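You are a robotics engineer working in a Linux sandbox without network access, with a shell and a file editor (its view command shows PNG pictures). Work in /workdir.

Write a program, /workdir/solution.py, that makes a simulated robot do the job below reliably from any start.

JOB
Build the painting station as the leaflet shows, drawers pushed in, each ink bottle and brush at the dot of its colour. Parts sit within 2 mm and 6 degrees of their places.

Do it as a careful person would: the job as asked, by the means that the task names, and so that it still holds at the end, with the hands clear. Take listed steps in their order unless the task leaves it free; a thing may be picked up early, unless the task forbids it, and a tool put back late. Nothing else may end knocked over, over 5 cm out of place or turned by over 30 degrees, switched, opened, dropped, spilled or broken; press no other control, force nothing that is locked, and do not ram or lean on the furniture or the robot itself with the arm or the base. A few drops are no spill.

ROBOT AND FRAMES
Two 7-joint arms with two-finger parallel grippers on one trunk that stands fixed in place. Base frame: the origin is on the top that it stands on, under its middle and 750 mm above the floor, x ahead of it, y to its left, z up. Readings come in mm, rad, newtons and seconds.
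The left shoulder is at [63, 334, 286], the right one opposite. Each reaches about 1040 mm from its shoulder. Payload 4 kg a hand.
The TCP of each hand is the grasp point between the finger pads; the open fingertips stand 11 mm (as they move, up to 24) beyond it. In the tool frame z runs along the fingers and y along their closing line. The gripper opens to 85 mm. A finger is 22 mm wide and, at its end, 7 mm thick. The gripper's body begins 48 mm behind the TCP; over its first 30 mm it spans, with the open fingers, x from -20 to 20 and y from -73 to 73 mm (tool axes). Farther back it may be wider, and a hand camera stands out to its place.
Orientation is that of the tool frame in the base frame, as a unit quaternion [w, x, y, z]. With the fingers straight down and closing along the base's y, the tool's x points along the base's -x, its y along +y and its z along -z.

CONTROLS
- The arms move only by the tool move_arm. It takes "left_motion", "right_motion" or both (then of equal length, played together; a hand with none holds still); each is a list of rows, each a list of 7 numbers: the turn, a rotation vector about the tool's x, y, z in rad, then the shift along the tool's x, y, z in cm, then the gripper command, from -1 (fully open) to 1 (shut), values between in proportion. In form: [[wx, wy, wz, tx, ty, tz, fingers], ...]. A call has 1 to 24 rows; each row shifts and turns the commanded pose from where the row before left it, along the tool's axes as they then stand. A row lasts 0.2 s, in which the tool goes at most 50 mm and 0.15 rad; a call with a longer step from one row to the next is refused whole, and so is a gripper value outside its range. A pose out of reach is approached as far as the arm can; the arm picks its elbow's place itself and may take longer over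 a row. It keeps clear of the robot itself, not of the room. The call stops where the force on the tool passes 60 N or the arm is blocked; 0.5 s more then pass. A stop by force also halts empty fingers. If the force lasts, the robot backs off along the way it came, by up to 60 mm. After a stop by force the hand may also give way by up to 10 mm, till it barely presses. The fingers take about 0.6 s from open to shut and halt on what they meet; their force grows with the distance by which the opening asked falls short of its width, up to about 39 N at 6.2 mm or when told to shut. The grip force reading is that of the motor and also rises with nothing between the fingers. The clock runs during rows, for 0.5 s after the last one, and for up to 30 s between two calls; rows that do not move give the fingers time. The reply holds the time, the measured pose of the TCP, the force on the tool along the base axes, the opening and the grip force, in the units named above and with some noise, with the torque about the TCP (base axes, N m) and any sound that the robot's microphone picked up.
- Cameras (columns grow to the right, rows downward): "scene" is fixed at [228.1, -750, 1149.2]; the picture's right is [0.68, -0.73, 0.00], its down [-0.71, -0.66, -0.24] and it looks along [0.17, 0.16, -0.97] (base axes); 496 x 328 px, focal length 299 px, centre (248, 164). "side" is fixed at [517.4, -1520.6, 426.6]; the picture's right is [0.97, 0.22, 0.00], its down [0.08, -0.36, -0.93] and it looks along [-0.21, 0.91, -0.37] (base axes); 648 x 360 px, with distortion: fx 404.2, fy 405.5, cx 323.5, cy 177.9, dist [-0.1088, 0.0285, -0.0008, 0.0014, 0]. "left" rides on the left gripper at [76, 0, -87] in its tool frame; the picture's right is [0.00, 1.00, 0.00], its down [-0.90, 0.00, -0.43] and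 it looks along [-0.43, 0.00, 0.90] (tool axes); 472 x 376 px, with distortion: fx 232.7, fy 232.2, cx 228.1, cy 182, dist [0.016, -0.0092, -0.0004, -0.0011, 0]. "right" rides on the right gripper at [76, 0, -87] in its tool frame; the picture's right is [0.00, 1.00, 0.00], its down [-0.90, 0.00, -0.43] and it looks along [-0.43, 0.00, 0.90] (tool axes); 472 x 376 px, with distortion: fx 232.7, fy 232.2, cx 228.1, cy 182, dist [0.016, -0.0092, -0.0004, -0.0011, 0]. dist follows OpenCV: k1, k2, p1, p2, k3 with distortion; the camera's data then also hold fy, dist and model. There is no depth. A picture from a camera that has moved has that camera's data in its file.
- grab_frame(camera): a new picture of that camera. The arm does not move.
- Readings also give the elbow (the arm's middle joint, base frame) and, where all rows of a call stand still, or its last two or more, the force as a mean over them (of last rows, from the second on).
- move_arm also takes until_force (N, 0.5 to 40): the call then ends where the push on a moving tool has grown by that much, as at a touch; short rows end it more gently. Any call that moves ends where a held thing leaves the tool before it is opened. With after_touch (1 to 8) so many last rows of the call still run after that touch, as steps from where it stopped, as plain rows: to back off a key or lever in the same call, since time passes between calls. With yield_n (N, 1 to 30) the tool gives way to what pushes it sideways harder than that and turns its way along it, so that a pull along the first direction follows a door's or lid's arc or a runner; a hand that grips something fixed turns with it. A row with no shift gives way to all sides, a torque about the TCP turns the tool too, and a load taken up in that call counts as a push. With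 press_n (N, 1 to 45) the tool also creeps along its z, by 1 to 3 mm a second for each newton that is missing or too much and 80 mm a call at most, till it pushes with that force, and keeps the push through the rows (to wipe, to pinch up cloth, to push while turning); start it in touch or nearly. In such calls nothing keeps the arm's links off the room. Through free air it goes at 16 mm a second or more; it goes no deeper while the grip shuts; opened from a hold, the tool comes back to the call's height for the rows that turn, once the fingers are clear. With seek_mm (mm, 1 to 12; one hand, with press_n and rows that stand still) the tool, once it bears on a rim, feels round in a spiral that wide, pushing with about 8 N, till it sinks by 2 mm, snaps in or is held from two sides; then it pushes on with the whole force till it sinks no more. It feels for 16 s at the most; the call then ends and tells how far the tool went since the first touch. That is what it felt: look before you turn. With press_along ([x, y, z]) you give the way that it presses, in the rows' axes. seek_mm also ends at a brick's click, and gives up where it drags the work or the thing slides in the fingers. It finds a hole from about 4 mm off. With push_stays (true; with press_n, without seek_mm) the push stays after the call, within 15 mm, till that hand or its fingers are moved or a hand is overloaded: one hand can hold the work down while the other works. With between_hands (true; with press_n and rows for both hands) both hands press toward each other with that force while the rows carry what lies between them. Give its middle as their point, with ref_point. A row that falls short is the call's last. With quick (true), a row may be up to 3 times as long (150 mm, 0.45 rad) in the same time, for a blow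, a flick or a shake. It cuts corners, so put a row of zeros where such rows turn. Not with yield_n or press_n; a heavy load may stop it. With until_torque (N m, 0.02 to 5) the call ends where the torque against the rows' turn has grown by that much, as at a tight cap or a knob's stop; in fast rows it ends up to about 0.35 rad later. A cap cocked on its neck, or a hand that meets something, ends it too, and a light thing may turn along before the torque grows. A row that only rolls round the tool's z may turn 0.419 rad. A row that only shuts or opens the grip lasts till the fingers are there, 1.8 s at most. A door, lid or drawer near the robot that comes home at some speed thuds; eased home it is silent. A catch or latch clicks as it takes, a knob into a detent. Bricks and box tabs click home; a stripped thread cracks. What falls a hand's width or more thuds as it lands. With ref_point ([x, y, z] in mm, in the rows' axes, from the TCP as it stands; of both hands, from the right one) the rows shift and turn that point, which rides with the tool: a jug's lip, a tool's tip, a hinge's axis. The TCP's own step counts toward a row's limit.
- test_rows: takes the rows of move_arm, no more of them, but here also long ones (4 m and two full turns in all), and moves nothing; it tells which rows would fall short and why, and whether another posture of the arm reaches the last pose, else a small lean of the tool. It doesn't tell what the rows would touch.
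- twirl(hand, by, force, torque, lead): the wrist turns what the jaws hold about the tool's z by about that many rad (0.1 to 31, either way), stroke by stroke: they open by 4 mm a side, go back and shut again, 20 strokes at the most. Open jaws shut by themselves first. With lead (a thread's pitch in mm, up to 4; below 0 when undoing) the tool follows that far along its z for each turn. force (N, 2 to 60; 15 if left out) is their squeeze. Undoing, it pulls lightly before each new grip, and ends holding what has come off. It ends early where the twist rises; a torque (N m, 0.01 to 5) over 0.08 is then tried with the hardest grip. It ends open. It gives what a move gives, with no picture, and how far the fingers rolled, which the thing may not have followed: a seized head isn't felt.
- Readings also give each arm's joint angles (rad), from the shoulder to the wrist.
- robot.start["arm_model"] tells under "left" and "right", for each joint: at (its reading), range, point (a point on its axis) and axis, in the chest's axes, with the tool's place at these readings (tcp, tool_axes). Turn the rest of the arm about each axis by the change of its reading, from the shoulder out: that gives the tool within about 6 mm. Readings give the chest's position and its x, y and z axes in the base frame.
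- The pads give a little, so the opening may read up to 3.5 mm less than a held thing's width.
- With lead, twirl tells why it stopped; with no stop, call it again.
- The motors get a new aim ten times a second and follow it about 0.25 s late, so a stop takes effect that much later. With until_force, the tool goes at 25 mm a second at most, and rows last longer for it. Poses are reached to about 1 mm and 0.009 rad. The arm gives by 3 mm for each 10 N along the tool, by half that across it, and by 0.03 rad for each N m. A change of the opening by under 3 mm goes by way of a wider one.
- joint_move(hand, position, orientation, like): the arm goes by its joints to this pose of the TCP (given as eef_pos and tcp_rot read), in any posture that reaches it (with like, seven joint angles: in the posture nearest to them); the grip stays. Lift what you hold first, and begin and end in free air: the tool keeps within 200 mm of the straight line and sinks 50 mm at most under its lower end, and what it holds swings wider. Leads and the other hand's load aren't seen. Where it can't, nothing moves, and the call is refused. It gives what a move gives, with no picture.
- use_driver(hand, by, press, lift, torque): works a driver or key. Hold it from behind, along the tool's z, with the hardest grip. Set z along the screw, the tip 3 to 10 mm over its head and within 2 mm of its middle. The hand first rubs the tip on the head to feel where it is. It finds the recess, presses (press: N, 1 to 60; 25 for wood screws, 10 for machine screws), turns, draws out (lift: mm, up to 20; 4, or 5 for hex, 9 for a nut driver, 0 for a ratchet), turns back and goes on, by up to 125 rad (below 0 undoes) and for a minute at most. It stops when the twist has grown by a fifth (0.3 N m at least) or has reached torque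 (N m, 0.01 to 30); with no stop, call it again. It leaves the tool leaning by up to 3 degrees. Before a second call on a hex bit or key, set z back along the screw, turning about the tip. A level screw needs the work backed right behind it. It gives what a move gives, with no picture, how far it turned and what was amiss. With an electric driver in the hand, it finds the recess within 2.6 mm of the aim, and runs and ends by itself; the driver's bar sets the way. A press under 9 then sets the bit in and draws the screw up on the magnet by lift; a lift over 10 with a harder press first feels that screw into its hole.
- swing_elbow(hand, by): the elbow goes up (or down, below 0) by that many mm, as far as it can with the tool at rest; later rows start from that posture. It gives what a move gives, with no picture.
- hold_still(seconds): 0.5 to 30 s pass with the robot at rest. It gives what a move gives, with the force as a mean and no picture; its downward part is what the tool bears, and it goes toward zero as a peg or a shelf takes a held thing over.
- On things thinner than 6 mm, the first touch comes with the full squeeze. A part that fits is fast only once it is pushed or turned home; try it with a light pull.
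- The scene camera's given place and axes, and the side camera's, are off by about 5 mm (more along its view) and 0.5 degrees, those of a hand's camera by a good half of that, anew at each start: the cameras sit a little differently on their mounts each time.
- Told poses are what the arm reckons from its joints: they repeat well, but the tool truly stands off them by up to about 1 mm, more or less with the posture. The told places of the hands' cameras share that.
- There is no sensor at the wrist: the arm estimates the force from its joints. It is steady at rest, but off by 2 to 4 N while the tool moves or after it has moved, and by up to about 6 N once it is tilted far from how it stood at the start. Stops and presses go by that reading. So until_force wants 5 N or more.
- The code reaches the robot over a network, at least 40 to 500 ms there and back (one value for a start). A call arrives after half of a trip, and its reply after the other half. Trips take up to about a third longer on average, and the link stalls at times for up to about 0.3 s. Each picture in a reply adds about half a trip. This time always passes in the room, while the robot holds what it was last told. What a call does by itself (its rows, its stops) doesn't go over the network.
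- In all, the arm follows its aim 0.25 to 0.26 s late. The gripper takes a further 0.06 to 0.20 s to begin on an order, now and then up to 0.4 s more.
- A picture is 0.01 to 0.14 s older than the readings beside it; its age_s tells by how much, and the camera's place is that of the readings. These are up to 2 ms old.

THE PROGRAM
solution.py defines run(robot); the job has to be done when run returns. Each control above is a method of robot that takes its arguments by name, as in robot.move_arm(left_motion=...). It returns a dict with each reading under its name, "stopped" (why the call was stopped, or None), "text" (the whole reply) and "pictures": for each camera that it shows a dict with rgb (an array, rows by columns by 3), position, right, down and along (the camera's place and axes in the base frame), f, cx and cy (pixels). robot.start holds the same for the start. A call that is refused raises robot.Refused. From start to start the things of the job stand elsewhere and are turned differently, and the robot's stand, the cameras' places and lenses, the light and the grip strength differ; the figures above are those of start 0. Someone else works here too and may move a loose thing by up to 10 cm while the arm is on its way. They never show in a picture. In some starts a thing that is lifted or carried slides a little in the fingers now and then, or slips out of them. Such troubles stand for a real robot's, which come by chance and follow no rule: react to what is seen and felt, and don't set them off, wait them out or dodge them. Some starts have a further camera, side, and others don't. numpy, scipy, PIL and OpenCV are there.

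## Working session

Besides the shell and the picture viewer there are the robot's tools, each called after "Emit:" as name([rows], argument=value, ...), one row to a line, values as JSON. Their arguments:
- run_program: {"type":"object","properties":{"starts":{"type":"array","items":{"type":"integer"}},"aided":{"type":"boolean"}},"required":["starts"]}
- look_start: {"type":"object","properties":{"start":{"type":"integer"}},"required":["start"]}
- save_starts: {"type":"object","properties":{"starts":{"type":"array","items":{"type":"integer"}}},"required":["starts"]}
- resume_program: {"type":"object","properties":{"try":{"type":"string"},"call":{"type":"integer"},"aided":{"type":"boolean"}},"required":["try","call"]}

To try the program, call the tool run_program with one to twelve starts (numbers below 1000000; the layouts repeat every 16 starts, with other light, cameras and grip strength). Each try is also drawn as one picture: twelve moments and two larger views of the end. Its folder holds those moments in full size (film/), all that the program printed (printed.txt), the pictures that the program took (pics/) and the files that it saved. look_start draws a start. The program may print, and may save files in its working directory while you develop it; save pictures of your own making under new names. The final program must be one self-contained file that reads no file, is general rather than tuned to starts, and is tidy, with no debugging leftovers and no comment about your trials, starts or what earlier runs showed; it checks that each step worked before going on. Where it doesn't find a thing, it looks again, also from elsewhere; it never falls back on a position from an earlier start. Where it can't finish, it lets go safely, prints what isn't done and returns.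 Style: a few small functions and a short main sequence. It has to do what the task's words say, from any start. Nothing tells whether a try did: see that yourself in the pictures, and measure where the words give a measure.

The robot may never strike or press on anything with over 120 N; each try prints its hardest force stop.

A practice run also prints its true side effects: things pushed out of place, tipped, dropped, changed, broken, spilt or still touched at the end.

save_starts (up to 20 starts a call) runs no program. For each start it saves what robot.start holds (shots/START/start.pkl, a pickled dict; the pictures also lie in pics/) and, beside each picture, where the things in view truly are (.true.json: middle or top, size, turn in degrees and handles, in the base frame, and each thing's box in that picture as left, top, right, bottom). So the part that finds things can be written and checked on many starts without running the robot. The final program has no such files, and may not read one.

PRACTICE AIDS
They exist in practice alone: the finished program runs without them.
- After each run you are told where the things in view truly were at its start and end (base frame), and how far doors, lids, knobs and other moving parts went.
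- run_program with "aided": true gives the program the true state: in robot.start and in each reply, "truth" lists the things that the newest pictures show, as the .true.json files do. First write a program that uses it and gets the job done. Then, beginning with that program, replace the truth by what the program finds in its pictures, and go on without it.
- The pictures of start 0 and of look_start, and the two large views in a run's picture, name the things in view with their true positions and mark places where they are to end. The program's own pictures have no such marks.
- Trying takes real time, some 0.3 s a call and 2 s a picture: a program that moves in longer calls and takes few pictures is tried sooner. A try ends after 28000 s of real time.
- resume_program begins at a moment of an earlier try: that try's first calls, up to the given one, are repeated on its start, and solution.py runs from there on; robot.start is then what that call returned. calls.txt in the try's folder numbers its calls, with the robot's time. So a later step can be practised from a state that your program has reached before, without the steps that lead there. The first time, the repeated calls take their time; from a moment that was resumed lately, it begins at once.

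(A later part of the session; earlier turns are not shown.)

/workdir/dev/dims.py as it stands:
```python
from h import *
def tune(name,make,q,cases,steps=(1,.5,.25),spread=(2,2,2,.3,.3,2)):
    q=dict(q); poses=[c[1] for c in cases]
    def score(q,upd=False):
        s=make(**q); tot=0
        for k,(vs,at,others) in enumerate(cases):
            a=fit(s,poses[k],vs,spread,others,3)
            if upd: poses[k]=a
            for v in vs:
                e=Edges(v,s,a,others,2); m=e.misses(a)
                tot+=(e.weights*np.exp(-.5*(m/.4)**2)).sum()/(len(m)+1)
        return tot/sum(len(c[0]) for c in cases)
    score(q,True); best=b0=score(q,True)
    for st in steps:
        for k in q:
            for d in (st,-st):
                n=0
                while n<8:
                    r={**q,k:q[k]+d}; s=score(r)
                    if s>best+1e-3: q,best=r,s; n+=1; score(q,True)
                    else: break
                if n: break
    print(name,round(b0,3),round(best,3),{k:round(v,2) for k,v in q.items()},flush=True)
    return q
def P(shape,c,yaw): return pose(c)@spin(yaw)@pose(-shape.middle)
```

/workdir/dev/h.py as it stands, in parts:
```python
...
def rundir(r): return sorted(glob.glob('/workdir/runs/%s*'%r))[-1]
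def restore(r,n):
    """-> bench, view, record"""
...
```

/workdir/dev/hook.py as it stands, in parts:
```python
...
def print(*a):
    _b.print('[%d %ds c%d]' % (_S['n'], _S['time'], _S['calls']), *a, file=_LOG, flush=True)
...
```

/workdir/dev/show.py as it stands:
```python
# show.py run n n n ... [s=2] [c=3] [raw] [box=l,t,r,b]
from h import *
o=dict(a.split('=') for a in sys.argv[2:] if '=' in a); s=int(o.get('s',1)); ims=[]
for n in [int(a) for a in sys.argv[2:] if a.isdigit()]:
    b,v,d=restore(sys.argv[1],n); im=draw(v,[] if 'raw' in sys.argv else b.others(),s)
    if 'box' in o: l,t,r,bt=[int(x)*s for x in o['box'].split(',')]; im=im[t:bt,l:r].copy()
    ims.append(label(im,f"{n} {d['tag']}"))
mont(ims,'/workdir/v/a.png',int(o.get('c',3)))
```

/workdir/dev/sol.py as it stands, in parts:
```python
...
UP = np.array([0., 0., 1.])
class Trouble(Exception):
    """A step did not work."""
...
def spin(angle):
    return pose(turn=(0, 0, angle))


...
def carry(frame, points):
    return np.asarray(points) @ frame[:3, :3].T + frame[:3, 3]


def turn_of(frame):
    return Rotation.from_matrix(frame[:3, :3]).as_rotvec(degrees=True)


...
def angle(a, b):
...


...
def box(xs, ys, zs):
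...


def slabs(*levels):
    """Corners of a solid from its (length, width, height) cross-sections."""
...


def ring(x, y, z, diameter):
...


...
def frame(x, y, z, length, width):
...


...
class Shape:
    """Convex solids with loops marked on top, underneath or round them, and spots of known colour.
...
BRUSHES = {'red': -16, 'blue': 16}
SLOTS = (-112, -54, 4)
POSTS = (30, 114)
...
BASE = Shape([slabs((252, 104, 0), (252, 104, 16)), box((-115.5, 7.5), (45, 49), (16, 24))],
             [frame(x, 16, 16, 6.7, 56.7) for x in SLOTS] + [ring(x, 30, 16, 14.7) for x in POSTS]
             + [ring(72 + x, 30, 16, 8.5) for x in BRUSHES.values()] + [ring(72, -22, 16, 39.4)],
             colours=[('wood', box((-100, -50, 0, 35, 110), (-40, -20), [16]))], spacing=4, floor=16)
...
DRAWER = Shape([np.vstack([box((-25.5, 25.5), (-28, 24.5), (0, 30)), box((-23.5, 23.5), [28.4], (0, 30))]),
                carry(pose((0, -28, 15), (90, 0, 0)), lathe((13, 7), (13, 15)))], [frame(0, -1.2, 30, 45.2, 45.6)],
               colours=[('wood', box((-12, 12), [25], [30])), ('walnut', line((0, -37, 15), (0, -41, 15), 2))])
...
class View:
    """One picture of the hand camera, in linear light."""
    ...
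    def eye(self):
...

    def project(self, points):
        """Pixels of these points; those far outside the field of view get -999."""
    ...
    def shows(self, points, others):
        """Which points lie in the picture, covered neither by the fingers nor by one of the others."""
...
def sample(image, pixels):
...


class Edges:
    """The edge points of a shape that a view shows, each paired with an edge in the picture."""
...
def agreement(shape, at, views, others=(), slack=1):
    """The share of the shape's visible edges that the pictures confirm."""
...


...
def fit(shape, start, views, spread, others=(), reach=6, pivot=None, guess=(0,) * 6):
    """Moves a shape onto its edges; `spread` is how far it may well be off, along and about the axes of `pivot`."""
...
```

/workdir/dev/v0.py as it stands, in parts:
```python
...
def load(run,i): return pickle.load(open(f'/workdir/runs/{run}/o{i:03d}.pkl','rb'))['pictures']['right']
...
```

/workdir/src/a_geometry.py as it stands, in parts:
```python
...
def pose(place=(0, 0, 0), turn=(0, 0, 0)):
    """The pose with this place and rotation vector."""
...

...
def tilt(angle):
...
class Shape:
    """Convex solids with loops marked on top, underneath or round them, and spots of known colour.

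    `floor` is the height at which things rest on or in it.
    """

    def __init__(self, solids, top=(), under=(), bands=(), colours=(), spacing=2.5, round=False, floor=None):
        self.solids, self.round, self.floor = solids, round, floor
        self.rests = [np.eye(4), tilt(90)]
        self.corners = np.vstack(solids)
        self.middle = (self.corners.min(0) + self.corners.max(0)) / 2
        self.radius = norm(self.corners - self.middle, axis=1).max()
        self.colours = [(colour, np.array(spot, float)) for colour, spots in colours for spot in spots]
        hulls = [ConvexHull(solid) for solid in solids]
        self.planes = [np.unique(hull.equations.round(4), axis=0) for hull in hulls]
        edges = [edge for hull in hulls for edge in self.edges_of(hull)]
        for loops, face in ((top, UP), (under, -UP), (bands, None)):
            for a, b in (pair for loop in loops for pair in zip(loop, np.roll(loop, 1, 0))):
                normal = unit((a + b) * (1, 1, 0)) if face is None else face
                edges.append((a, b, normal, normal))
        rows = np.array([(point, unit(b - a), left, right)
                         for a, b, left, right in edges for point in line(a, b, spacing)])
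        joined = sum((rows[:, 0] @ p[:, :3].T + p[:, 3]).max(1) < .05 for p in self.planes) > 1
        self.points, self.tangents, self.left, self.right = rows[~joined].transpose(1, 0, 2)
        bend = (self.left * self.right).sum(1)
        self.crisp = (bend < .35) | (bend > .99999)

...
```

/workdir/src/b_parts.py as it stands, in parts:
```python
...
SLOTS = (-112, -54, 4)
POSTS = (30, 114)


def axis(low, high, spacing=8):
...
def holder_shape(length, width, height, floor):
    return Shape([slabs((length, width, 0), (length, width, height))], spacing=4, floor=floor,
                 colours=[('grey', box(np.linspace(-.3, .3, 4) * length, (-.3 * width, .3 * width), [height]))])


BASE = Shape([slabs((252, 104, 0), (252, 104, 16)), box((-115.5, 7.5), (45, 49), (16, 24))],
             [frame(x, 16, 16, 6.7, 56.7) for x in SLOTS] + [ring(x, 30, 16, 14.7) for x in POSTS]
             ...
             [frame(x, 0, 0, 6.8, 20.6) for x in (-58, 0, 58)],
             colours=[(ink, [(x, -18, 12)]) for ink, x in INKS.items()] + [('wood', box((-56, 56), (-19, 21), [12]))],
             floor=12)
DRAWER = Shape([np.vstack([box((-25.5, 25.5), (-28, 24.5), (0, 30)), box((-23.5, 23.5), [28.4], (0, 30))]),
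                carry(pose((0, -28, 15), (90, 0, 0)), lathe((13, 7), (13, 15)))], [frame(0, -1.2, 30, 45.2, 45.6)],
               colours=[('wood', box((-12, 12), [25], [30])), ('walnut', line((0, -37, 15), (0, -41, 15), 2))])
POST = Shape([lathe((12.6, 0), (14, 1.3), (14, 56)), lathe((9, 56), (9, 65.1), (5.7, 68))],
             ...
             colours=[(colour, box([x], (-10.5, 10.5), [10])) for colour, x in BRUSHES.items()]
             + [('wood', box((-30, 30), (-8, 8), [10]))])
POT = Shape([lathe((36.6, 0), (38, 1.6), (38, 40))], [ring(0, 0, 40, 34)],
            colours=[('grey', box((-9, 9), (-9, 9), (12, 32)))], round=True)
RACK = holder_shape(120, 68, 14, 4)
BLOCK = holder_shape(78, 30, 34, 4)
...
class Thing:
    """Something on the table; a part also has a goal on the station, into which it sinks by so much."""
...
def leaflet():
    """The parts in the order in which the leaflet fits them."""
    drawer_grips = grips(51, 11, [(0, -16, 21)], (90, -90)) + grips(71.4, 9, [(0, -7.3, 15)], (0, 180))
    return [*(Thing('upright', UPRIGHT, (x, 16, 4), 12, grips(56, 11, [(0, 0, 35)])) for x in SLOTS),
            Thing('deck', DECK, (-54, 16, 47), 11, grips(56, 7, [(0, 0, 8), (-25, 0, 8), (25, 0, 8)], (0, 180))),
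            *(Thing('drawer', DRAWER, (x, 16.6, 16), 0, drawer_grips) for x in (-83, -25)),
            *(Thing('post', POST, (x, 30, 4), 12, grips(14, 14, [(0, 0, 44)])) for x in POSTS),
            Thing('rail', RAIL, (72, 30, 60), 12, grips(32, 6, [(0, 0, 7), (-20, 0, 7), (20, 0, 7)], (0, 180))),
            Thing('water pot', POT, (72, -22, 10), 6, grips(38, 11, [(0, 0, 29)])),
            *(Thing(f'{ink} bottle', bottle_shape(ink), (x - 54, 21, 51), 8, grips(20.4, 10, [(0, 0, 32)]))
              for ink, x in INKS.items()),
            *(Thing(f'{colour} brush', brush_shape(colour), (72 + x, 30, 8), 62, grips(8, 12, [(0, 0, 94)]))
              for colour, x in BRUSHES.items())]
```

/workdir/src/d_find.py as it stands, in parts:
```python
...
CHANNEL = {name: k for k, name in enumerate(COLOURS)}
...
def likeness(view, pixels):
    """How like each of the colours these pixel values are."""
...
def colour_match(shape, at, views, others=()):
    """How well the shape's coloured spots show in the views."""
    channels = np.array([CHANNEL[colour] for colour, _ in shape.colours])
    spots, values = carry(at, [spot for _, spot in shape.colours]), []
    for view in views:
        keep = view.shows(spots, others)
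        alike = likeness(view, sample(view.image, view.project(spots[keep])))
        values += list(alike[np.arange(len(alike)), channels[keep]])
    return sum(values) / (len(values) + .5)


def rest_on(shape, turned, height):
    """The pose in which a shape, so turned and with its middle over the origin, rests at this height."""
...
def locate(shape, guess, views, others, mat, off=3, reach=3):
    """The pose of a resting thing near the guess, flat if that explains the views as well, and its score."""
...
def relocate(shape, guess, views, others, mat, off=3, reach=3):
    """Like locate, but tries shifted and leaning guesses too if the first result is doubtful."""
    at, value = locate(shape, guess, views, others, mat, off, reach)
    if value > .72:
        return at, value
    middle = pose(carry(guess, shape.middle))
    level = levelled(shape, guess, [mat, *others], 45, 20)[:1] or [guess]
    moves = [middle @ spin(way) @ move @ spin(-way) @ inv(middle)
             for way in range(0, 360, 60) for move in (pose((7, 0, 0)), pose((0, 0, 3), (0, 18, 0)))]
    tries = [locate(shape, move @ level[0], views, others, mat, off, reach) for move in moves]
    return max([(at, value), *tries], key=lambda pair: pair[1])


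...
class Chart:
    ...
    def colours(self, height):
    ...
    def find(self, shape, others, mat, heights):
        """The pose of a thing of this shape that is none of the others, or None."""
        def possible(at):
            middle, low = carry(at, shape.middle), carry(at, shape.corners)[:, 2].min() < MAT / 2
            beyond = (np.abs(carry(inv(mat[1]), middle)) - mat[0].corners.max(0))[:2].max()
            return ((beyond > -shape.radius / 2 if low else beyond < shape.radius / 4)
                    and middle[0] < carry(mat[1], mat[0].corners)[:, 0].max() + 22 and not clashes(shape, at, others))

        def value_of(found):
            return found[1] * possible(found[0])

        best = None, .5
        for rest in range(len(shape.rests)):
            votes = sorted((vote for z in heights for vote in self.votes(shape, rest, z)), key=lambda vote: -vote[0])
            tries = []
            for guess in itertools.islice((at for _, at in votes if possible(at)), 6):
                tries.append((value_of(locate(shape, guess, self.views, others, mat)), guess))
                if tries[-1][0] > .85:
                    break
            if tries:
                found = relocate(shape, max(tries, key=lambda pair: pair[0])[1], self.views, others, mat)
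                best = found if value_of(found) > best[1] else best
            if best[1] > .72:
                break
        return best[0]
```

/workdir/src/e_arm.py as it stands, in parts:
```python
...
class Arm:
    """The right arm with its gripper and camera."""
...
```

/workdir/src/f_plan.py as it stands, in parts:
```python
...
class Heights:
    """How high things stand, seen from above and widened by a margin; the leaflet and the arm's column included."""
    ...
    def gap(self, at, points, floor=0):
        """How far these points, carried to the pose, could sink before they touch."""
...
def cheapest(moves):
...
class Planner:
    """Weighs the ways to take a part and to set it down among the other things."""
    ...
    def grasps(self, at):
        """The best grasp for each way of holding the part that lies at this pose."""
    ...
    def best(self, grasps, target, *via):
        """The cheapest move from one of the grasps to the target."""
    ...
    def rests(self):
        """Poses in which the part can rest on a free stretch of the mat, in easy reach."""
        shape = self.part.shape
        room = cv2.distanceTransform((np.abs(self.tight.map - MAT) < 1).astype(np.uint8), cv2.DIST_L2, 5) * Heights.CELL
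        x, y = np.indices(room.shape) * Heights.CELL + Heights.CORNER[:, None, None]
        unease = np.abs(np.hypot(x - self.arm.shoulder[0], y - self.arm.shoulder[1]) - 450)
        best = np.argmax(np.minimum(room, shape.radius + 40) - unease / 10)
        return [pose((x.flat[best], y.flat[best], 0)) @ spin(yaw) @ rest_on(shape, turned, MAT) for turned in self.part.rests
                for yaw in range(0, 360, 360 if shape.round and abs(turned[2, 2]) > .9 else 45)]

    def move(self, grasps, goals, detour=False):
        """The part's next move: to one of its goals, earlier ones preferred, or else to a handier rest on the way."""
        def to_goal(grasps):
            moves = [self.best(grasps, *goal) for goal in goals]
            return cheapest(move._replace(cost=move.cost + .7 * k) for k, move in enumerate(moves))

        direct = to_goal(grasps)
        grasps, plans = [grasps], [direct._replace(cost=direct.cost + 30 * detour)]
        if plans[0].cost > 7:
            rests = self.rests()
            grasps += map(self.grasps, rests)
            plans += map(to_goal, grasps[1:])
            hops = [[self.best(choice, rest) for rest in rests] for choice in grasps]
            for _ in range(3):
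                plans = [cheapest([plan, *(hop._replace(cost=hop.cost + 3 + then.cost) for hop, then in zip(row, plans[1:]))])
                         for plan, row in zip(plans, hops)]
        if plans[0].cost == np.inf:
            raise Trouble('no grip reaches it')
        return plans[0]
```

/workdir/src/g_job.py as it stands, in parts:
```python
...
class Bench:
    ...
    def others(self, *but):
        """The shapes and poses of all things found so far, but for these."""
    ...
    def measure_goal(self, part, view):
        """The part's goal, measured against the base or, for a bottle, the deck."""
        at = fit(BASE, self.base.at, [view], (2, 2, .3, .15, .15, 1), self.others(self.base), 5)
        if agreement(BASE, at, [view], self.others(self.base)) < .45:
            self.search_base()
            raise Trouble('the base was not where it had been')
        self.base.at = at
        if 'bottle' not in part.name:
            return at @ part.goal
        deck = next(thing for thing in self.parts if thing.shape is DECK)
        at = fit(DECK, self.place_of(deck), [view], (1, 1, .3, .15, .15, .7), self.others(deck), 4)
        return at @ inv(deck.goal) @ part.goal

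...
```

View /workdir/runs/016_start9/film.png

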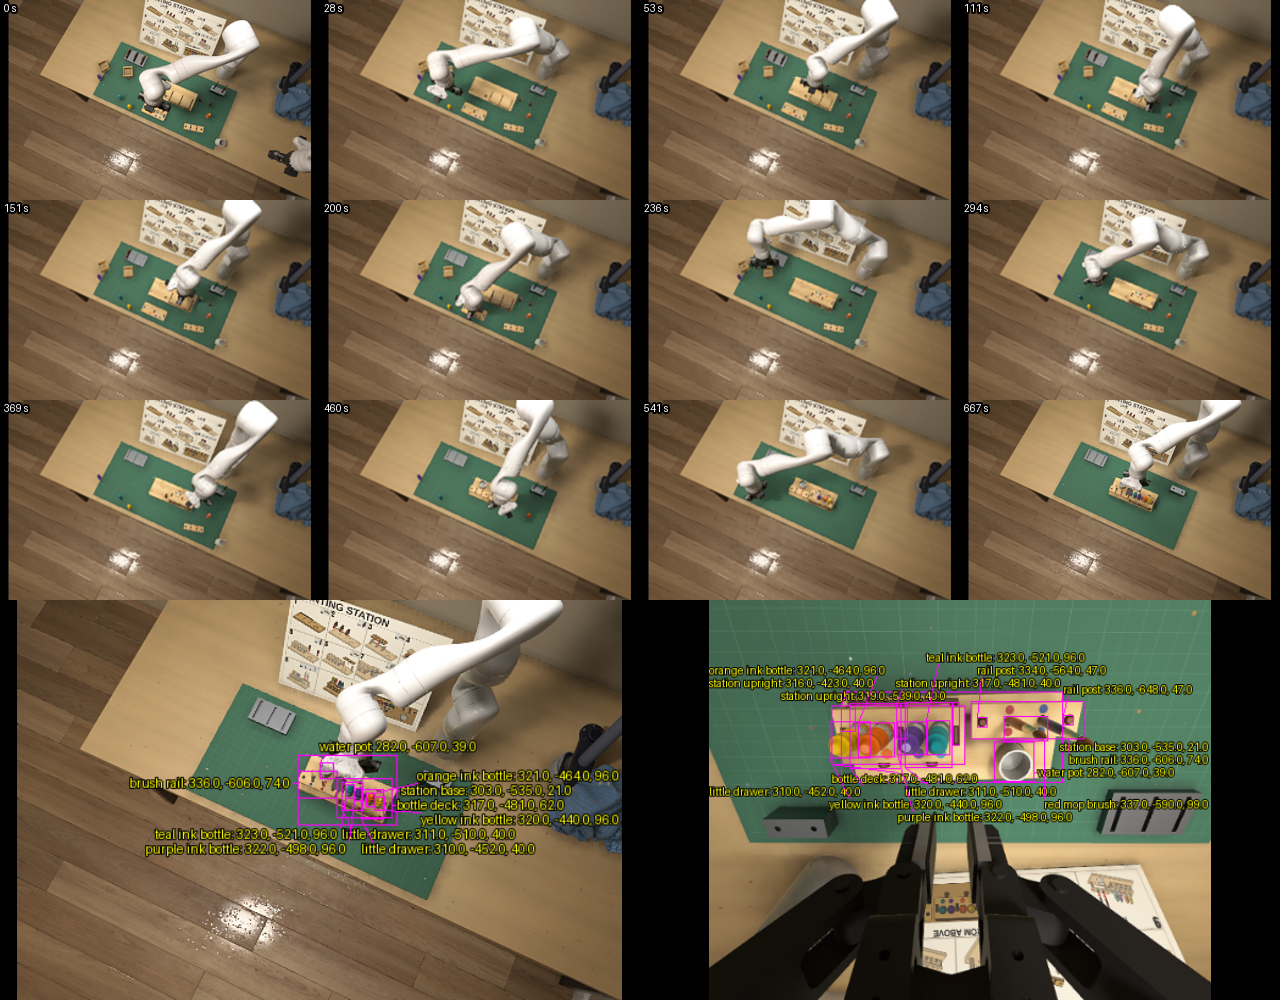

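```bash
cd /workdir/dev && cat > t17.py <<'E'
from h import *
for run,ns in (('016_start9',(21,24,25)),('016_start1',(72,73,75))):
  for n in ns:
    b,v,d=restore(run,n); o=b.others(b.base); out=[]
    for sp,r in (((2,2,.3,.15,.15,1),5),((5,5,.3,.15,.15,2),12),((8,8,.3,.15,.15,3),20)):
        at=fit(BASE,b.base.at,[v],sp,o,r); out.append('%s %.1f %.2f'%((inv(b.base.at)@at)[:3,3].round(1),turn_of(inv(b.base.at)@at)[2],agreement(BASE,at,[v],o)))
    print(run,n,d['tag'],len(Edges(v,BASE,at,o,2).points),*out,sep=' | ')
E
python t17.py; python show.py 016_start1 72 73 s=2 c=2; cp ../v/a.png ../v/b.png;  python show.py 016_start5 45 46 s=2 c=2;  python -c "
import cv2,numpy as np
a=cv2.imread('../v/a.png');b=cv2.imread('../v/b.png');cv2.imwrite('../v/a.png',cv2.resize(np.vstack([b,a]),None,fx=.8,fy=.8,interpolation=cv2.INTER_AREA))"; grep -v hold_still ../runs/016_start5/log.txt | sed -n '/^\[44 /,/^\[50 /p' | cut -c1-130
```

```text
016_start9 | 21 | advance<fit_part | 197 | [-3.   2.3  0.1] 0.2 0.57 | [-3.  3. -0.] 0.2 0.59 | [-3.   7.1  0.2] 0.4 0.94
016_start9 | 24 | lower_to<line_up | 198 | [ 0.5 -0.  -0.1] 0.2 0.51 | [ 0.4  4.2 -0.1] 0.1 0.93 | [ 0.4  4.2 -0.1] 0.1 0.93
016_start9 | 25 | lower_to<line_up | 200 | [-0.  -0.1  0.1] -0.1 0.50 | [-0.   4.3  0.3] -0.1 0.91 | [-0.   4.3  0.3] -0.1 0.91
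016_start1 | 72 | lower_to<line_up | 244 | [-0.1 -1.1  0.1] -0.1 0.63 | [-0.1 -1.1  0.2] -0.1 0.62 | [ 0.  -3.9  0.1] 0.1 0.73
016_start1 | 73 | lower_to<line_up | 246 | [-0.1  0.  -0.2] 0.1 0.63 | [-0.1  0.  -0.2] 0.1 0.63 | [-0.  -2.9 -0.1] 0.1 0.72
016_start1 | 75 | advance<fit_part | 261 | [ 0.2 -0.1 -0. ] -0.0 0.64 | [ 0.2 -2.4 -0.2] 0.2 0.67 | [ 0.3 -2.6 -0.1] 0.2 0.69
[44 262s c134]    goal [-0.06  0.1   0.11] [ 0.1 -0.1 -0.2] agree 0.95
[44 262s c134]    sits [-0.46  0.61  0.04] [-0.4  0.  -0.3] 0.66 True
[44 262s c134] drawer
[44 269s c136]       joint_move [-63.  39.  -0.  89.   1.  52. -28.]
[45 269s c137]    plan drawer [ 297.3 -768.5    8. ] score 0.88 cost 0.9 tilt 0/0
[46 275s c141]    hold [-0.63  1.25 -0.06] [ 0.1 -0.1  0. ] agree 0.88
[47 281s c145]    hold [ 0.63 -0.25 -1.39] [-0.1  2.9  0.2] agree 0.49
[47 281s c145] drawer: it has shifted in the fingers
[48 286s c149]    hold [-0.12  0.01  0.02] [ 0.1 -0.3 -0.1] agree 0.82
[48 286s c149]    goal [-0.22  0.75  0.12] [ 0.   0.  -0.2] agree 0.93
[49 288s c151]    hold [-0.06  0.01  0.05] [-0.1 -0.  -0.1] agree 0.81
[49 288s c151]    goal [-0.02 -0.09 -0.05] [-0.   0.1  0.1] agree 0.88
[50 303s c158]    goal [-0.15  0.33 -0.25] [-0.   0.   0.1] agree 0.94
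```

View /workdir/v/a.png

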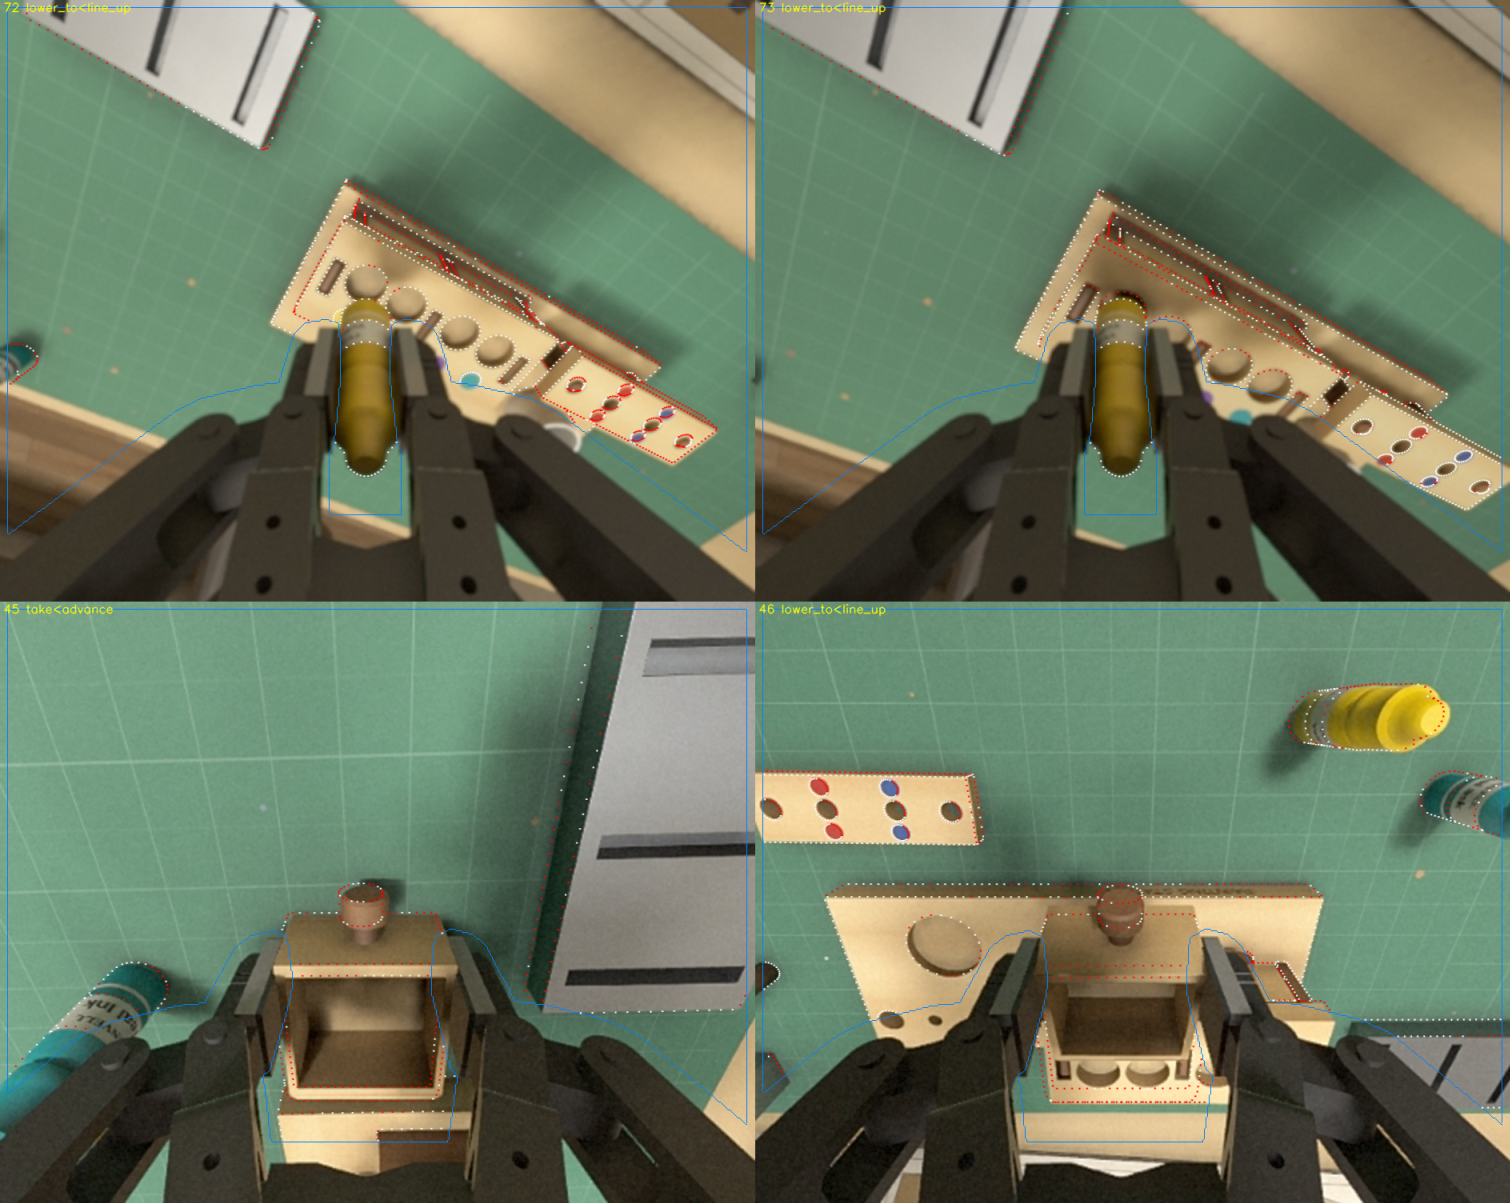

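```bash
cd /workdir/dev && cat > t17.py <<'E'
from h import *
b,v,d=restore('016_start5',46); b2,_,_=restore('016_start5',47); dd=b2.hold@inv(b.hold); print(turn_of(dd), carry(dd,[0,0,12])-[0,0,12], carry(b2.hold,DRAWER.middle)-carry(b.hold,DRAWER.middle))
from dims import tune
def base(y0=45,y1=49,zl=24,x0=-115.5,x1=7.5,W=104,L=252,H=16):
    return Shape([slabs((L, W, 0), (L, W, H)), box((x0, x1), (y0, y1), (H, zl))],
             [frame(x, 16, H, 6.7, 56.7) for x in SLOTS] + [ring(x, 30, H, 14.7) for x in POSTS]
             + [ring(72 + x, 30, H, 8.5) for x in BRUSHES.values()] + [ring(72, -22, H, 39.4)],spacing=4)
C=[]
for r in ('016_start1','016_start5','016_start0','016_start9'):
    b,_,_=restore(r,12)
    for n in (8,9,10,11):
        p=pickle.load(open(f'{rundir(r)}/v{n:03d}.pkl','rb')); C.append(([View(b.arm.camera,p['picture'],85)],b.base.at,[]))
q=tune('base',base,dict(y0=45,y1=49,zl=24,x0=-115.5,x1=7.5,W=104,L=252),C,steps=(.6,.3),spread=(2,2,1,.2,.2,1))
E
python t17.py; python show.py 016_start1 73 s=6 c=2 box=170,100,330,220; cp ../v/a.png ../v/b.png; python show.py 016_start1 73 raw s=6 c=2 box=170,100,330,220;  python -c "
import cv2,numpy as np
a=cv2.imread('../v/a.png');b=cv2.imread('../v/b.png');cv2.imwrite('../v/a.png',np.hstack([b[:,:960],a[:,:960]]))"
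```

```text
[ 0.17 16.03  0.38] [-1.9   0.11  5.67] [-0.57  0.05  7.74]
base 0.787 0.805 {'y0': 45.6, 'y1': 49, 'zl': 23.4, 'x0': -116.1, 'x1': 8.1, 'W': 104, 'L': 251.7}
```

View /workdir/v/a.png

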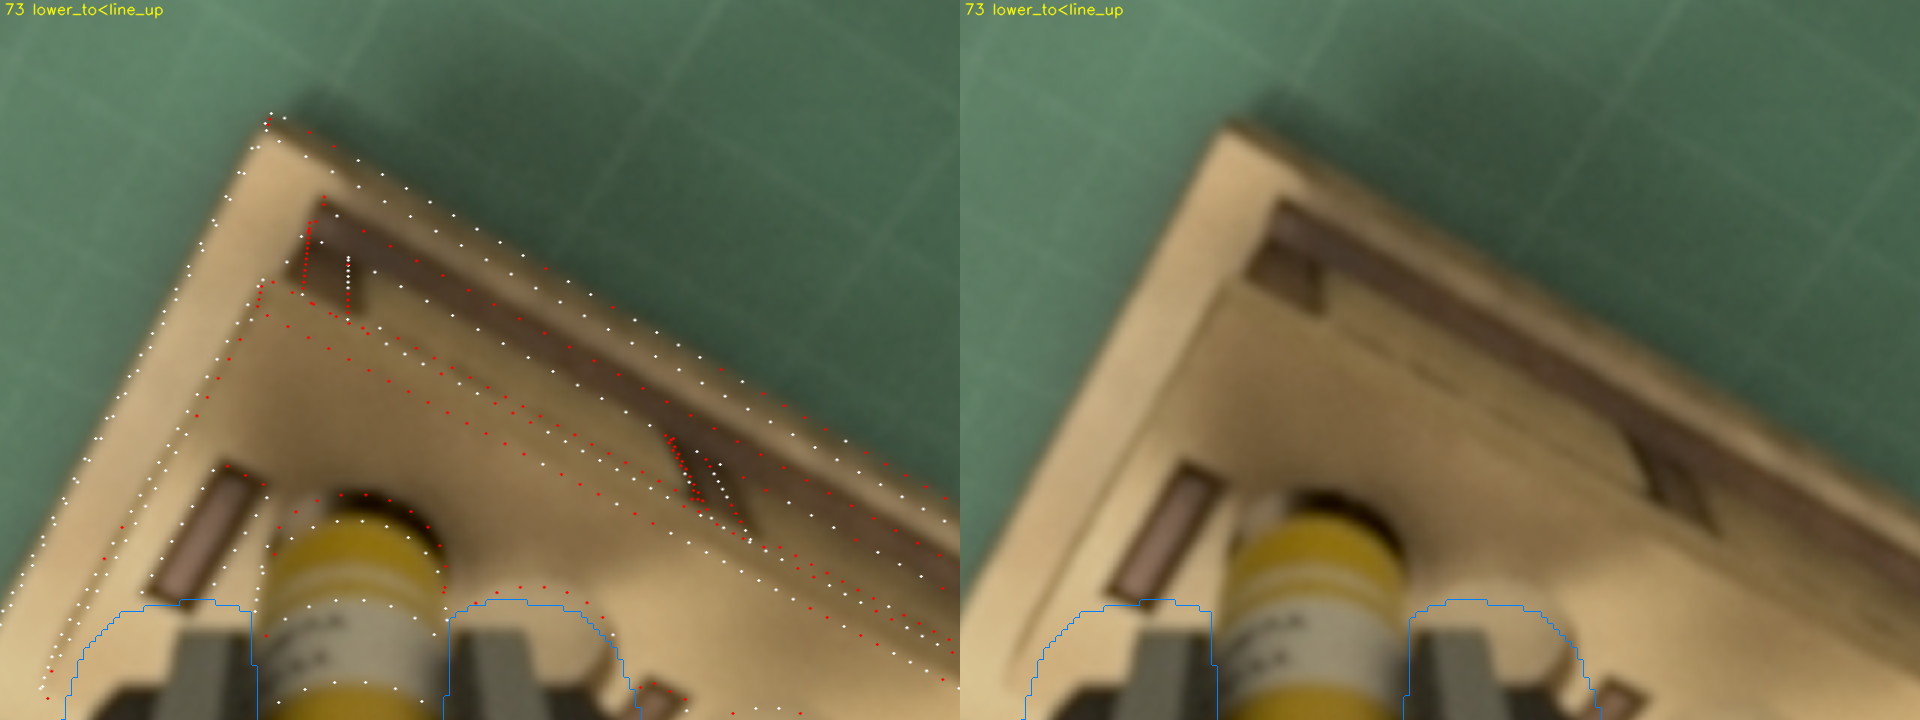

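```bash
cd /workdir && python - <<'E'
def sub(p,*pairs):
    s=open(p).read()
    for a,b in zip(pairs[::2],pairs[1::2]):
        assert a in s,(p,a); s=s.replace(a,b)
    open(p,'w').write(s)
open('dev/ed.py','w').write('''def sub(p,*pairs):
    p=p if p.startswith('/') else '/workdir/'+p
    s=open(p).read()
    for a,b in zip(pairs[::2],pairs[1::2]):
        assert a in s,(p,a); s=s.replace(a,b)
    open(p,'w').write(s)
''')
sub('src/a_geometry.py',
'''    `floor` is the height at which things rest on or in it.
''','''    `floor` is the height at which things rest on or in it; `falls` are the turns, other than upright, in which it rests.
''',
"spacing=2.5, round=False, floor=None):","spacing=2.5, round=False, floor=None,\n                 falls=((0, 90, 0),)):",
"self.rests = [np.eye(4), tilt(90)]","self.rests = [pose(turn=turn) for turn in ((0, 0, 0), *falls)]")
sub('src/b_parts.py',
"box((-115.5, 7.5), (45, 49), (16, 24))","box((-116, 8), (45.4, 49), (16, 23.6))",
"(72 + x, 30, 8), 62,","(72 + x, 30, 10), 60,",
"POSTS = (30, 114)\n","POSTS = (30, 114)\nANY_SIDE = (0, 90, 0), (0, -90, 0), (0, 180, 0), (-90, 0, 0), (90, 0, 0)\n",
"             floor=12)","             floor=12, falls=ANY_SIDE)",
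"(0, -41, 15), 2))])","(0, -41, 15), 2))],\n               falls=ANY_SIDE[:4])",
"             + [('wood', box((-30, 30), (-8, 8), [10]))])","             + [('wood', box((-30, 30), (-8, 8), [10]))], falls=ANY_SIDE)",
"(12, 32)))], round=True)","(12, 32)))], round=True, falls=ANY_SIDE[:3:2])",
"spacing=4, floor=floor,","spacing=4, floor=floor, falls=(),")
sub('src/g_job.py',
'''        at = fit(BASE, self.base.at, [view], (2, 2, .3, .15, .15, 1), self.others(self.base), 5)
        if agreement(BASE, at, [view], self.others(self.base)) < .45:
''','''        others = self.others(self.base)
        fits = [fit(BASE, self.base.at, [view], (off, off, .3, .15, .15, off / 2), others, 2.5 * off) for off in (2, 5, 8)]
        values = [agreement(BASE, at, [view], others) + bonus for at, bonus in zip(fits, (0, -.15, -.15))]
        at = fits[np.argmax(values)]
        if max(values) < .45:
''')
E
cd dev; cat t12.py; sed -n '/def rests/,$p' ../src/f_plan.py | head -5
```

```text
from h import *
class R: start=pickle.load(open('/workdir/shots/0/start.pkl','rb'))
for k in (map(int,sys.argv[1:]) if sys.argv[1:] else range(15)):
    t0=time.time(); a=Arm(R); W=pickle.load(open(f'world{k}.pkl','rb')); m=W['mat']
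    mat=(holder_shape(m[0][0]*2,m[0][1]*2,9,9),m[1])
    P=leaflet(); T=[Thing('base',BASE),Thing('rack',RACK),Thing('block',BLOCK)]+P
    for t,at in zip(T,W['at']): t.at=at
    out=[]
    for p in P:
        for n in range(4):
            pl=Planner(a,p,[mat]+[(t.shape,t.at) for t in T if t is not p])
            goals=[[T[0].at@p.goal@pose((0,-y,0)) for y in ys] for ys in (((34,61),(41,61),(48,61)) if p.shape is DRAWER else ((0,),))]
            try: mv=pl.move(pl.grasps(p.at),goals)
            except Trouble as e: out.append(f'{p.name} FAIL'); p.at=T[0].at@p.goal; break
            g,tg=mv.tool,mv.target; pt=tg@inv(mv.hold); fin=[i for i,x in enumerate(goals) if np.allclose(tg[:3,3],x[0][:3,3])]
            t1,t2=angle(g[:3,2],-UP),angle(pt[:3,2],-UP)
            if not fin or max(t1,t2)>17+15*('brush' in p.name) or mv.cost>6 or fin[0]: out.append(f"{p.name[:3]}{p.name.split()[-1][:2]} {t1:.0f}/{t2:.0f} {mv.cost:.1f}"+(' relay' if not fin else f' g{fin[0]}' if fin[0] else ''))
            p.at=T[0].at@p.goal if fin else tg
            if fin: break
    print(k,round(time.time()-t0),'; '.join(out),flush=True)
    def rests(self):
        """Poses in which the part can rest on a free stretch of the mat, in easy reach."""
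        shape = self.part.shape
        room = cv2.distanceTransform((np.abs(self.tight.map - MAT) < 1).astype(np.uint8), cv2.DIST_L2, 5) * Heights.CELL
        x, y = np.indices(room.shape) * Heights.CELL + Heights.CORNER[:, None, None]
```

```bash
cd /workdir/dev && python - <<'E'
from ed import sub
sub('src/b_parts.py',"(12, 32)))], round=True, falls=ANY_SIDE[:3:2])","(12, 32)))], round=True)",
"box((-56, 56), (-19, 21), [12])","box((-56, 56), (-19, 19), [9])","box((-30, 30), (-8, 8), [10])","box((-30, 30), (-8, 8), [8])")
sub('src/d_find.py',
'''    channels = np.array([CHANNEL[colour] for colour, _ in shape.colours])
    spots, values = carry(at, [spot for _, spot in shape.colours]), []
    for view in views:
        keep = view.shows(spots, others)
        alike = likeness(view, sample(view.image, view.project(spots[keep])))
        values += list(alike[np.arange(len(alike)), channels[keep]])
    return sum(values) / (len(values) + .5)
''','''    spots, values = np.array([spot for _, spot in shape.colours]), collections.defaultdict(list)
    for view in views:
        facing = (spots[:, 2] < shape.corners[:, 2].max()) | (carry(inv(at), view.eye[:3, 3])[2] > spots[:, 2])
        alike = likeness(view, sample(view.image, view.project(carry(at, spots))))
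        for k in np.flatnonzero(facing & view.shows(carry(at, spots), others)):
            colour = shape.colours[k][0]
            values[colour].append(alike[k, CHANNEL[colour]])
    return sum(map(np.mean, values.values())) / (len(values) + .05)
''',
'''    tries = [locate(shape, move @ level[0], views, others, mat, off, reach) for move in moves]
''','''    guesses = [move @ level[0] for move in moves] + [guess @ pose(shape.middle) @ spin(180) @ pose(-shape.middle)]
    tries = [locate(shape, start, views, others, mat, off, reach) for start in guesses]
''',
'''                best = found if value_of(found) > best[1] else best
''','''                best = found if value_of(found) > best[1] + (0 if shape.round or rest == 0 else .15) else best
''')
sub('src/f_plan.py',
'''    def rests(self):
        """Poses in which the part can rest on a free stretch of the mat, in easy reach."""''','''    def rests(self, turns):
        """Poses in which the part, so turned, can rest on a free stretch of the mat, in easy reach."""''',
"for turned in self.part.rests\n","for turned in turns\n")
s=open('/workdir/src/f_plan.py').read(); a=s.index("    def move(self")
s=s[:a]+'''    def to_goal(self, grasps, goals):
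        """The cheapest move to one of the goals, earlier ones preferred."""
        moves = [self.best(grasps, *goal) for goal in goals]
        return cheapest(move._replace(cost=move.cost + .7 * k) for k, move in enumerate(moves))

    def by_way_of(self, rests, grasps, goals):
        """The first move of the cheapest way to a goal on which the part is set down and gripped anew."""
        def step(hops, plans):
            return cheapest(hop._replace(cost=hop.cost + 3 + then.cost) for hop, then in zip(hops, plans))

        choices = [self.grasps(rest) for rest in rests]
        plans = [self.to_goal(choice, goals) for choice in choices]
        hops = [[self.best(choice, rest) for rest in rests] for choice in choices]
        for _ in range(2):
            plans = [cheapest([plan, step(row, plans)]) for plan, row in zip(plans, hops)]
        return step([self.best(grasps, rest) for rest in rests], plans)

    def move(self, grasps, goals, detour=False):
        """The part's next move: to one of its goals, or else to a handier rest on the way."""
        move = self.to_goal(grasps, goals)
        move = move._replace(cost=move.cost + 30 * detour)
        for turns, worth in ((self.part.rests[:2 if self.part.shape.round else 1], 7), (self.part.rests, 60)):
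            if move.cost > worth:
                move = cheapest([move, self.by_way_of(self.rests(turns), grasps, goals)])
        if move.cost == np.inf:
            raise Trouble('no grip reaches it')
        return move


'''
open('/workdir/src/f_plan.py','w').write(s)
E
cat > t20.py <<'E'
# dropped poses offline
from h import *
rng=np.random.default_rng(int(sys.argv[1]))
for k in map(int,sys.argv[2:]):
    a=Arm(_R) if False else Arm(type('R',(),dict(start=pickle.load(open('/workdir/shots/0/start.pkl','rb'))))); W=pickle.load(open(f'world{k}.pkl','rb')); m=W['mat']
    mat=(holder_shape(m[0][0]*2,m[0][1]*2,9,9),m[1])
    P=leaflet(); T=[Thing('base',BASE),Thing('rack',RACK),Thing('block',BLOCK)]+P
    for t,at in zip(T,W['at']): t.at=at
    out=[]
    for i,p in enumerate(P):
      if i in (1,3,5,7,8,9,12,15):
        for r in range(1,len(p.shape.rests)):
          if r>1 and rng.random()<.5: continue
          t0=time.time(); others=[mat]+[(t.shape,t.at) for t in T if t is not p]; H=Heights(a,others,16)
          for _ in range(2000):
            at=pose((rng.uniform(170,470),rng.uniform(-900,-280),0))@spin(rng.uniform(0,360))@rest_on(p.shape,p.shape.rests[r],9)
            if H.gap(at,p.shape.points)>-.1: break
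          p.at=at; seq=''
          for n in range(5):
            pl=Planner(a,p,others)
            goals=[[T[0].at@p.goal@pose((0,-y,0)) for y in ys] for ys in (((34,61),(41,61),(48,61)) if p.shape is DRAWER else ((0,),))]
            G=pl.grasps(p.at)
            try: mv=pl.move(G,goals)
            except Trouble as e: seq+=f' FAIL({len(G)} {carry(p.at,p.shape.middle).round()})'; break
            g,tg=mv.tool,mv.target; pt=tg@inv(mv.hold); fin=[i for i,x in enumerate(goals) if np.allclose(tg[:3,3],x[0][:3,3])]
            seq+=f" {angle(g[:3,2],-UP):.0f}/{angle(pt[:3,2],-UP):.0f}"; p.at=tg
            if fin: break
          out.append(f"{p.name.split()[-1][:3]}{r}{seq} ({time.time()-t0:.0f}s)")
      p.at=T[0].at@p.goal
    print(k,'; '.join(out),flush=True)
E
(timeout 570 python t20.py 1 0 2 4 6 8 > o0.txt 2>&1 &); timeout 570 python t20.py 2 1 3 5 7 9; cat o0.txt
```

```text
1 upr1 0/0 45/45 0/0 (6s); dec1 45/45 (4s); dec3 30/60 45/45 (21s); dec4 FAIL(0 [ 400. -648.   37.]) (15s); dra1 FAIL(0 [ 321. -319.   34.]) (12s); dra2 0/0 45/45 0/0 (16s); dra3 45/45 45/45 0/0 (16s); pos1 0/0 45/45 (9s); rai1 45/45 (3s); rai5 FAIL(0 [ 371. -773.   25.]) (12s); pot1 15/15 45/45 (5s); bot1 45/45 (5s); bru1 0/0 30/60 (5s)
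3 upr1 0/0 30/60 0/0 (5s); dec1 15/15 45/45 (18s); dec2 0/0 60/30 (18s); dec5 FAIL(0 [ 388. -337.   37.]) (15s); dra1 0/0 60/30 0/0 (15s); dra4 0/0 45/45 (15s); pos1 0/0 45/45 (9s); rai1 45/45 (3s); rai4 FAIL(0 [ 467. -303.   25.]) (14s); pot1 FAIL(0 [ 224. -710.   28.]) (8s); bot1 FAIL(0 [ 391. -788.   19.]) (10s); bru1 30/60 (3s)
5 upr1 0/0 45/45 0/0 (5s); dec1 45/45 (3s); dec5 FAIL(0 [ 446. -601.   37.]) (15s); dra1 0/0 45/45 0/0 (14s); dra2 30/60 0/0 (3s); dra3 45/45 45/45 (14s); dra4 60/30 (3s); pos1 15/15 45/45 (9s); rai1 0/0 45/45 (16s); rai3 45/45 45/45 (16s); pot1 0/0 45/45 (4s); bot1 45/45 (5s); bru1 0/0 30/60 (6s)
0 upr1 0/0 45/45 0/0 (6s); dec1 45/45 (3s); dec3 45/45 45/45 (18s); dec4 FAIL(0 [ 403. -520.   37.]) (14s); dra1 45/45 0/0 (4s); dra3 45/45 45/45 0/0 (15s); pos1 30/60 (5s); rai1 0/0 45/45 (18s); rai3 30/60 45/45 (18s); pot1 45/45 (5s); bot1 15/15 45/45 (10s); bru1 30/60 (3s)
2 upr1 0/0 45/45 0/0 (6s); dec1 60/30 (3s); dec2 30/30 60/30 (18s); dec3 45/45 60/30 (18s); dec4 FAIL(0 [ 425. -524.   37.]) (15s); dec5 FAIL(0 [ 180. -784.   37.]) (14s); dra1 0/0 45/45 0/0 (15s); dra3 30/60 45/45 (15s); pos1 0/0 45/45 (9s); rai1 45/45 (4s); rai2 FAIL(3 [ 199. -441.   61.]) (15s); rai3 30/60 45/45 (20s); pot1 0/0 45/45 (4s); bot1 0/0 45/45 (10s); bru1 0/0 30/60 (6s)
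4 upr1 0/0 45/45 0/0 (5s); dec1 30/30 45/45 (21s); dec5 FAIL(0 [ 412. -734.   37.]) (17s); dra1 45/45 0/0 (4s); dra2 45/45 0/0 (4s); pos1 0/0 45/45 (9s); rai1 45/45 (4s); rai3 30/60 45/45 (15s); rai4 FAIL(0 [ 285. -288.   25.]) (15s); pot1 0/0 45/45 (5s); bot1 45/45 (5s); bru1 45/45 (3s)
6 upr1 0/0 45/45 0/0 (6s); dec1 45/45 (4s); dec4 FAIL(0 [ 397. -706.   37.]) (16s); dec5 FAIL(0 [ 386. -655.   37.]) (16s); dra1 0/0 45/45 0/0 (17s); dra2 45/45 0/0 (4s); dra3 45/45 45/45 (16s); pos1 15/15 45/45 (10s); rai1 60/30 (4s); rai2 30/60 (4s); rai4 FAIL(0 [ 373. -639.   25.]) (17s); pot1 0/0 45/45 (5s); bot1 15/15 45/45 (11s); bru1 45/45 (4s)
```

```bash
cd /workdir/dev && cat > mv.py <<'E'
# mv.py run : things that moved while not the current part (aided runs)
from h import *
for run in sorted(glob.glob('/workdir/runs/%s*'%sys.argv[1])):
    seen={}; out=[]; pend={}
    for f in sorted(glob.glob(run+'/v*.pkl')):
        d=pickle.load(open(f,'rb')); n=int(f[-7:-4]); s=d['state']; tool=np.array(d['last']['right_eef_pos'])
        for t in d['truth'] or []:
            c=np.array(t['centre']); L=seen.setdefault(t['name'],[]); lim={'station upright':3,'little drawer':2,'rail post':2}.get(t['name'],1)
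            if any(norm(c-o)<6 for o in L): continue
            mine=norm(c[:2]-tool[:2])<45 and not d['tag'].startswith(('sight','look_at','calib'))
            if len(L)>=lim and not mine and n<200: out.append(f"v{n} {d['tag']} {t['name']} {L[-1] if lim==1 else ''}->{c} tilt {t['tilt']}")
            L.append(c)
    print(run[14:],*out,sep='\n   ')
E
python mv.py 016; python mv.py 015; python mv.py 014
```

```text
016_start0
   v40 advance<fit_part little drawer ->[ 260. -655.   40.] tilt 0
   v44 sight<take little drawer ->[ 404. -617.   24.] tilt 0
   v48 advance<fit_part little drawer ->[ 244. -598.   40.] tilt 0
   v52 sight<take rail post ->[ 411. -610.   43.] tilt 0
   v91 sight<take purple ink bottle [ 412. -611.   38.]->[ 414. -613.   19.] tilt 90
016_start1
   v40 advance<fit_part little drawer ->[ 266. -684.   40.] tilt 0
   v45 advance<fit_part little drawer ->[ 266. -625.   40.] tilt 0
016_start5
   v39 sight<take little drawer ->[ 420. -612.   24.] tilt 0
   v43 advance<fit_part little drawer ->[ 271. -673.   40.] tilt 0
   v49 advance<fit_part little drawer ->[ 270. -616.   40.] tilt 0
   v70 look_at<charts water pot [ 350. -363.   29.]->[ 350. -381.   29.] tilt 0
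016_start9
   v20 insert<advance station base [ 299. -539.   21.]->[ 307. -536.   21.] tilt 0
   v26 insert<advance station upright ->[ 315. -423.   40.] tilt 0
   v44 advance<fit_part little drawer ->[ 310. -452.   40.] tilt 0
   v48 sight<take little drawer ->[ 319. -750.   24.] tilt 0
   v52 advance<fit_part little drawer ->[ 312. -510.   40.] tilt 0
015_start0
   v40 advance<fit_part little drawer ->[ 259. -654.   40.] tilt 0
   v44 sight<take little drawer ->[ 404. -618.   24.] tilt 0
   v48 advance<fit_part little drawer ->[ 244. -599.   40.] tilt 0
   v88 sight<take purple ink bottle [ 416. -606.   43.]->[ 416. -607.   19.] tilt 90
   v98 sight<take purple ink bottle [ 414. -610.   65.]->[ 410. -612.   45.] tilt 0
015_start1
   v24 sight<take station upright ->[ 425. -489.   36.] tilt 0
015_start4
   v40 advance<fit_part little drawer ->[ 270. -664.   40.] tilt 0
   v45 advance<fit_part little drawer ->[ 268. -606.   40.] tilt 0
   v82 sight<take yellow ink bottle [ 414. -606.   63.]->[ 430. -586.   19.] tilt 90
   v88 sight<take yellow ink bottle [ 430. -586.   19.]->[ 413. -610.   45.] tilt 0
015_start9
   v36 sight<take little drawer ->[ 376. -849.   24.] tilt 0
   v43 advance<fit_part little drawer ->[ 308. -456.   40.] tilt 0
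   v47 sight<take little drawer ->[ 319. -752.   24.] tilt 0
   v51 advance<fit_part little drawer ->[ 309. -513.   40.] tilt 0
014_start3
   v36 sits<fit_part little drawer ->[ 317. -670.   40.] tilt 0
   v41 sits<fit_part little drawer ->[ 317. -612.   40.] tilt 0
014_start4
```

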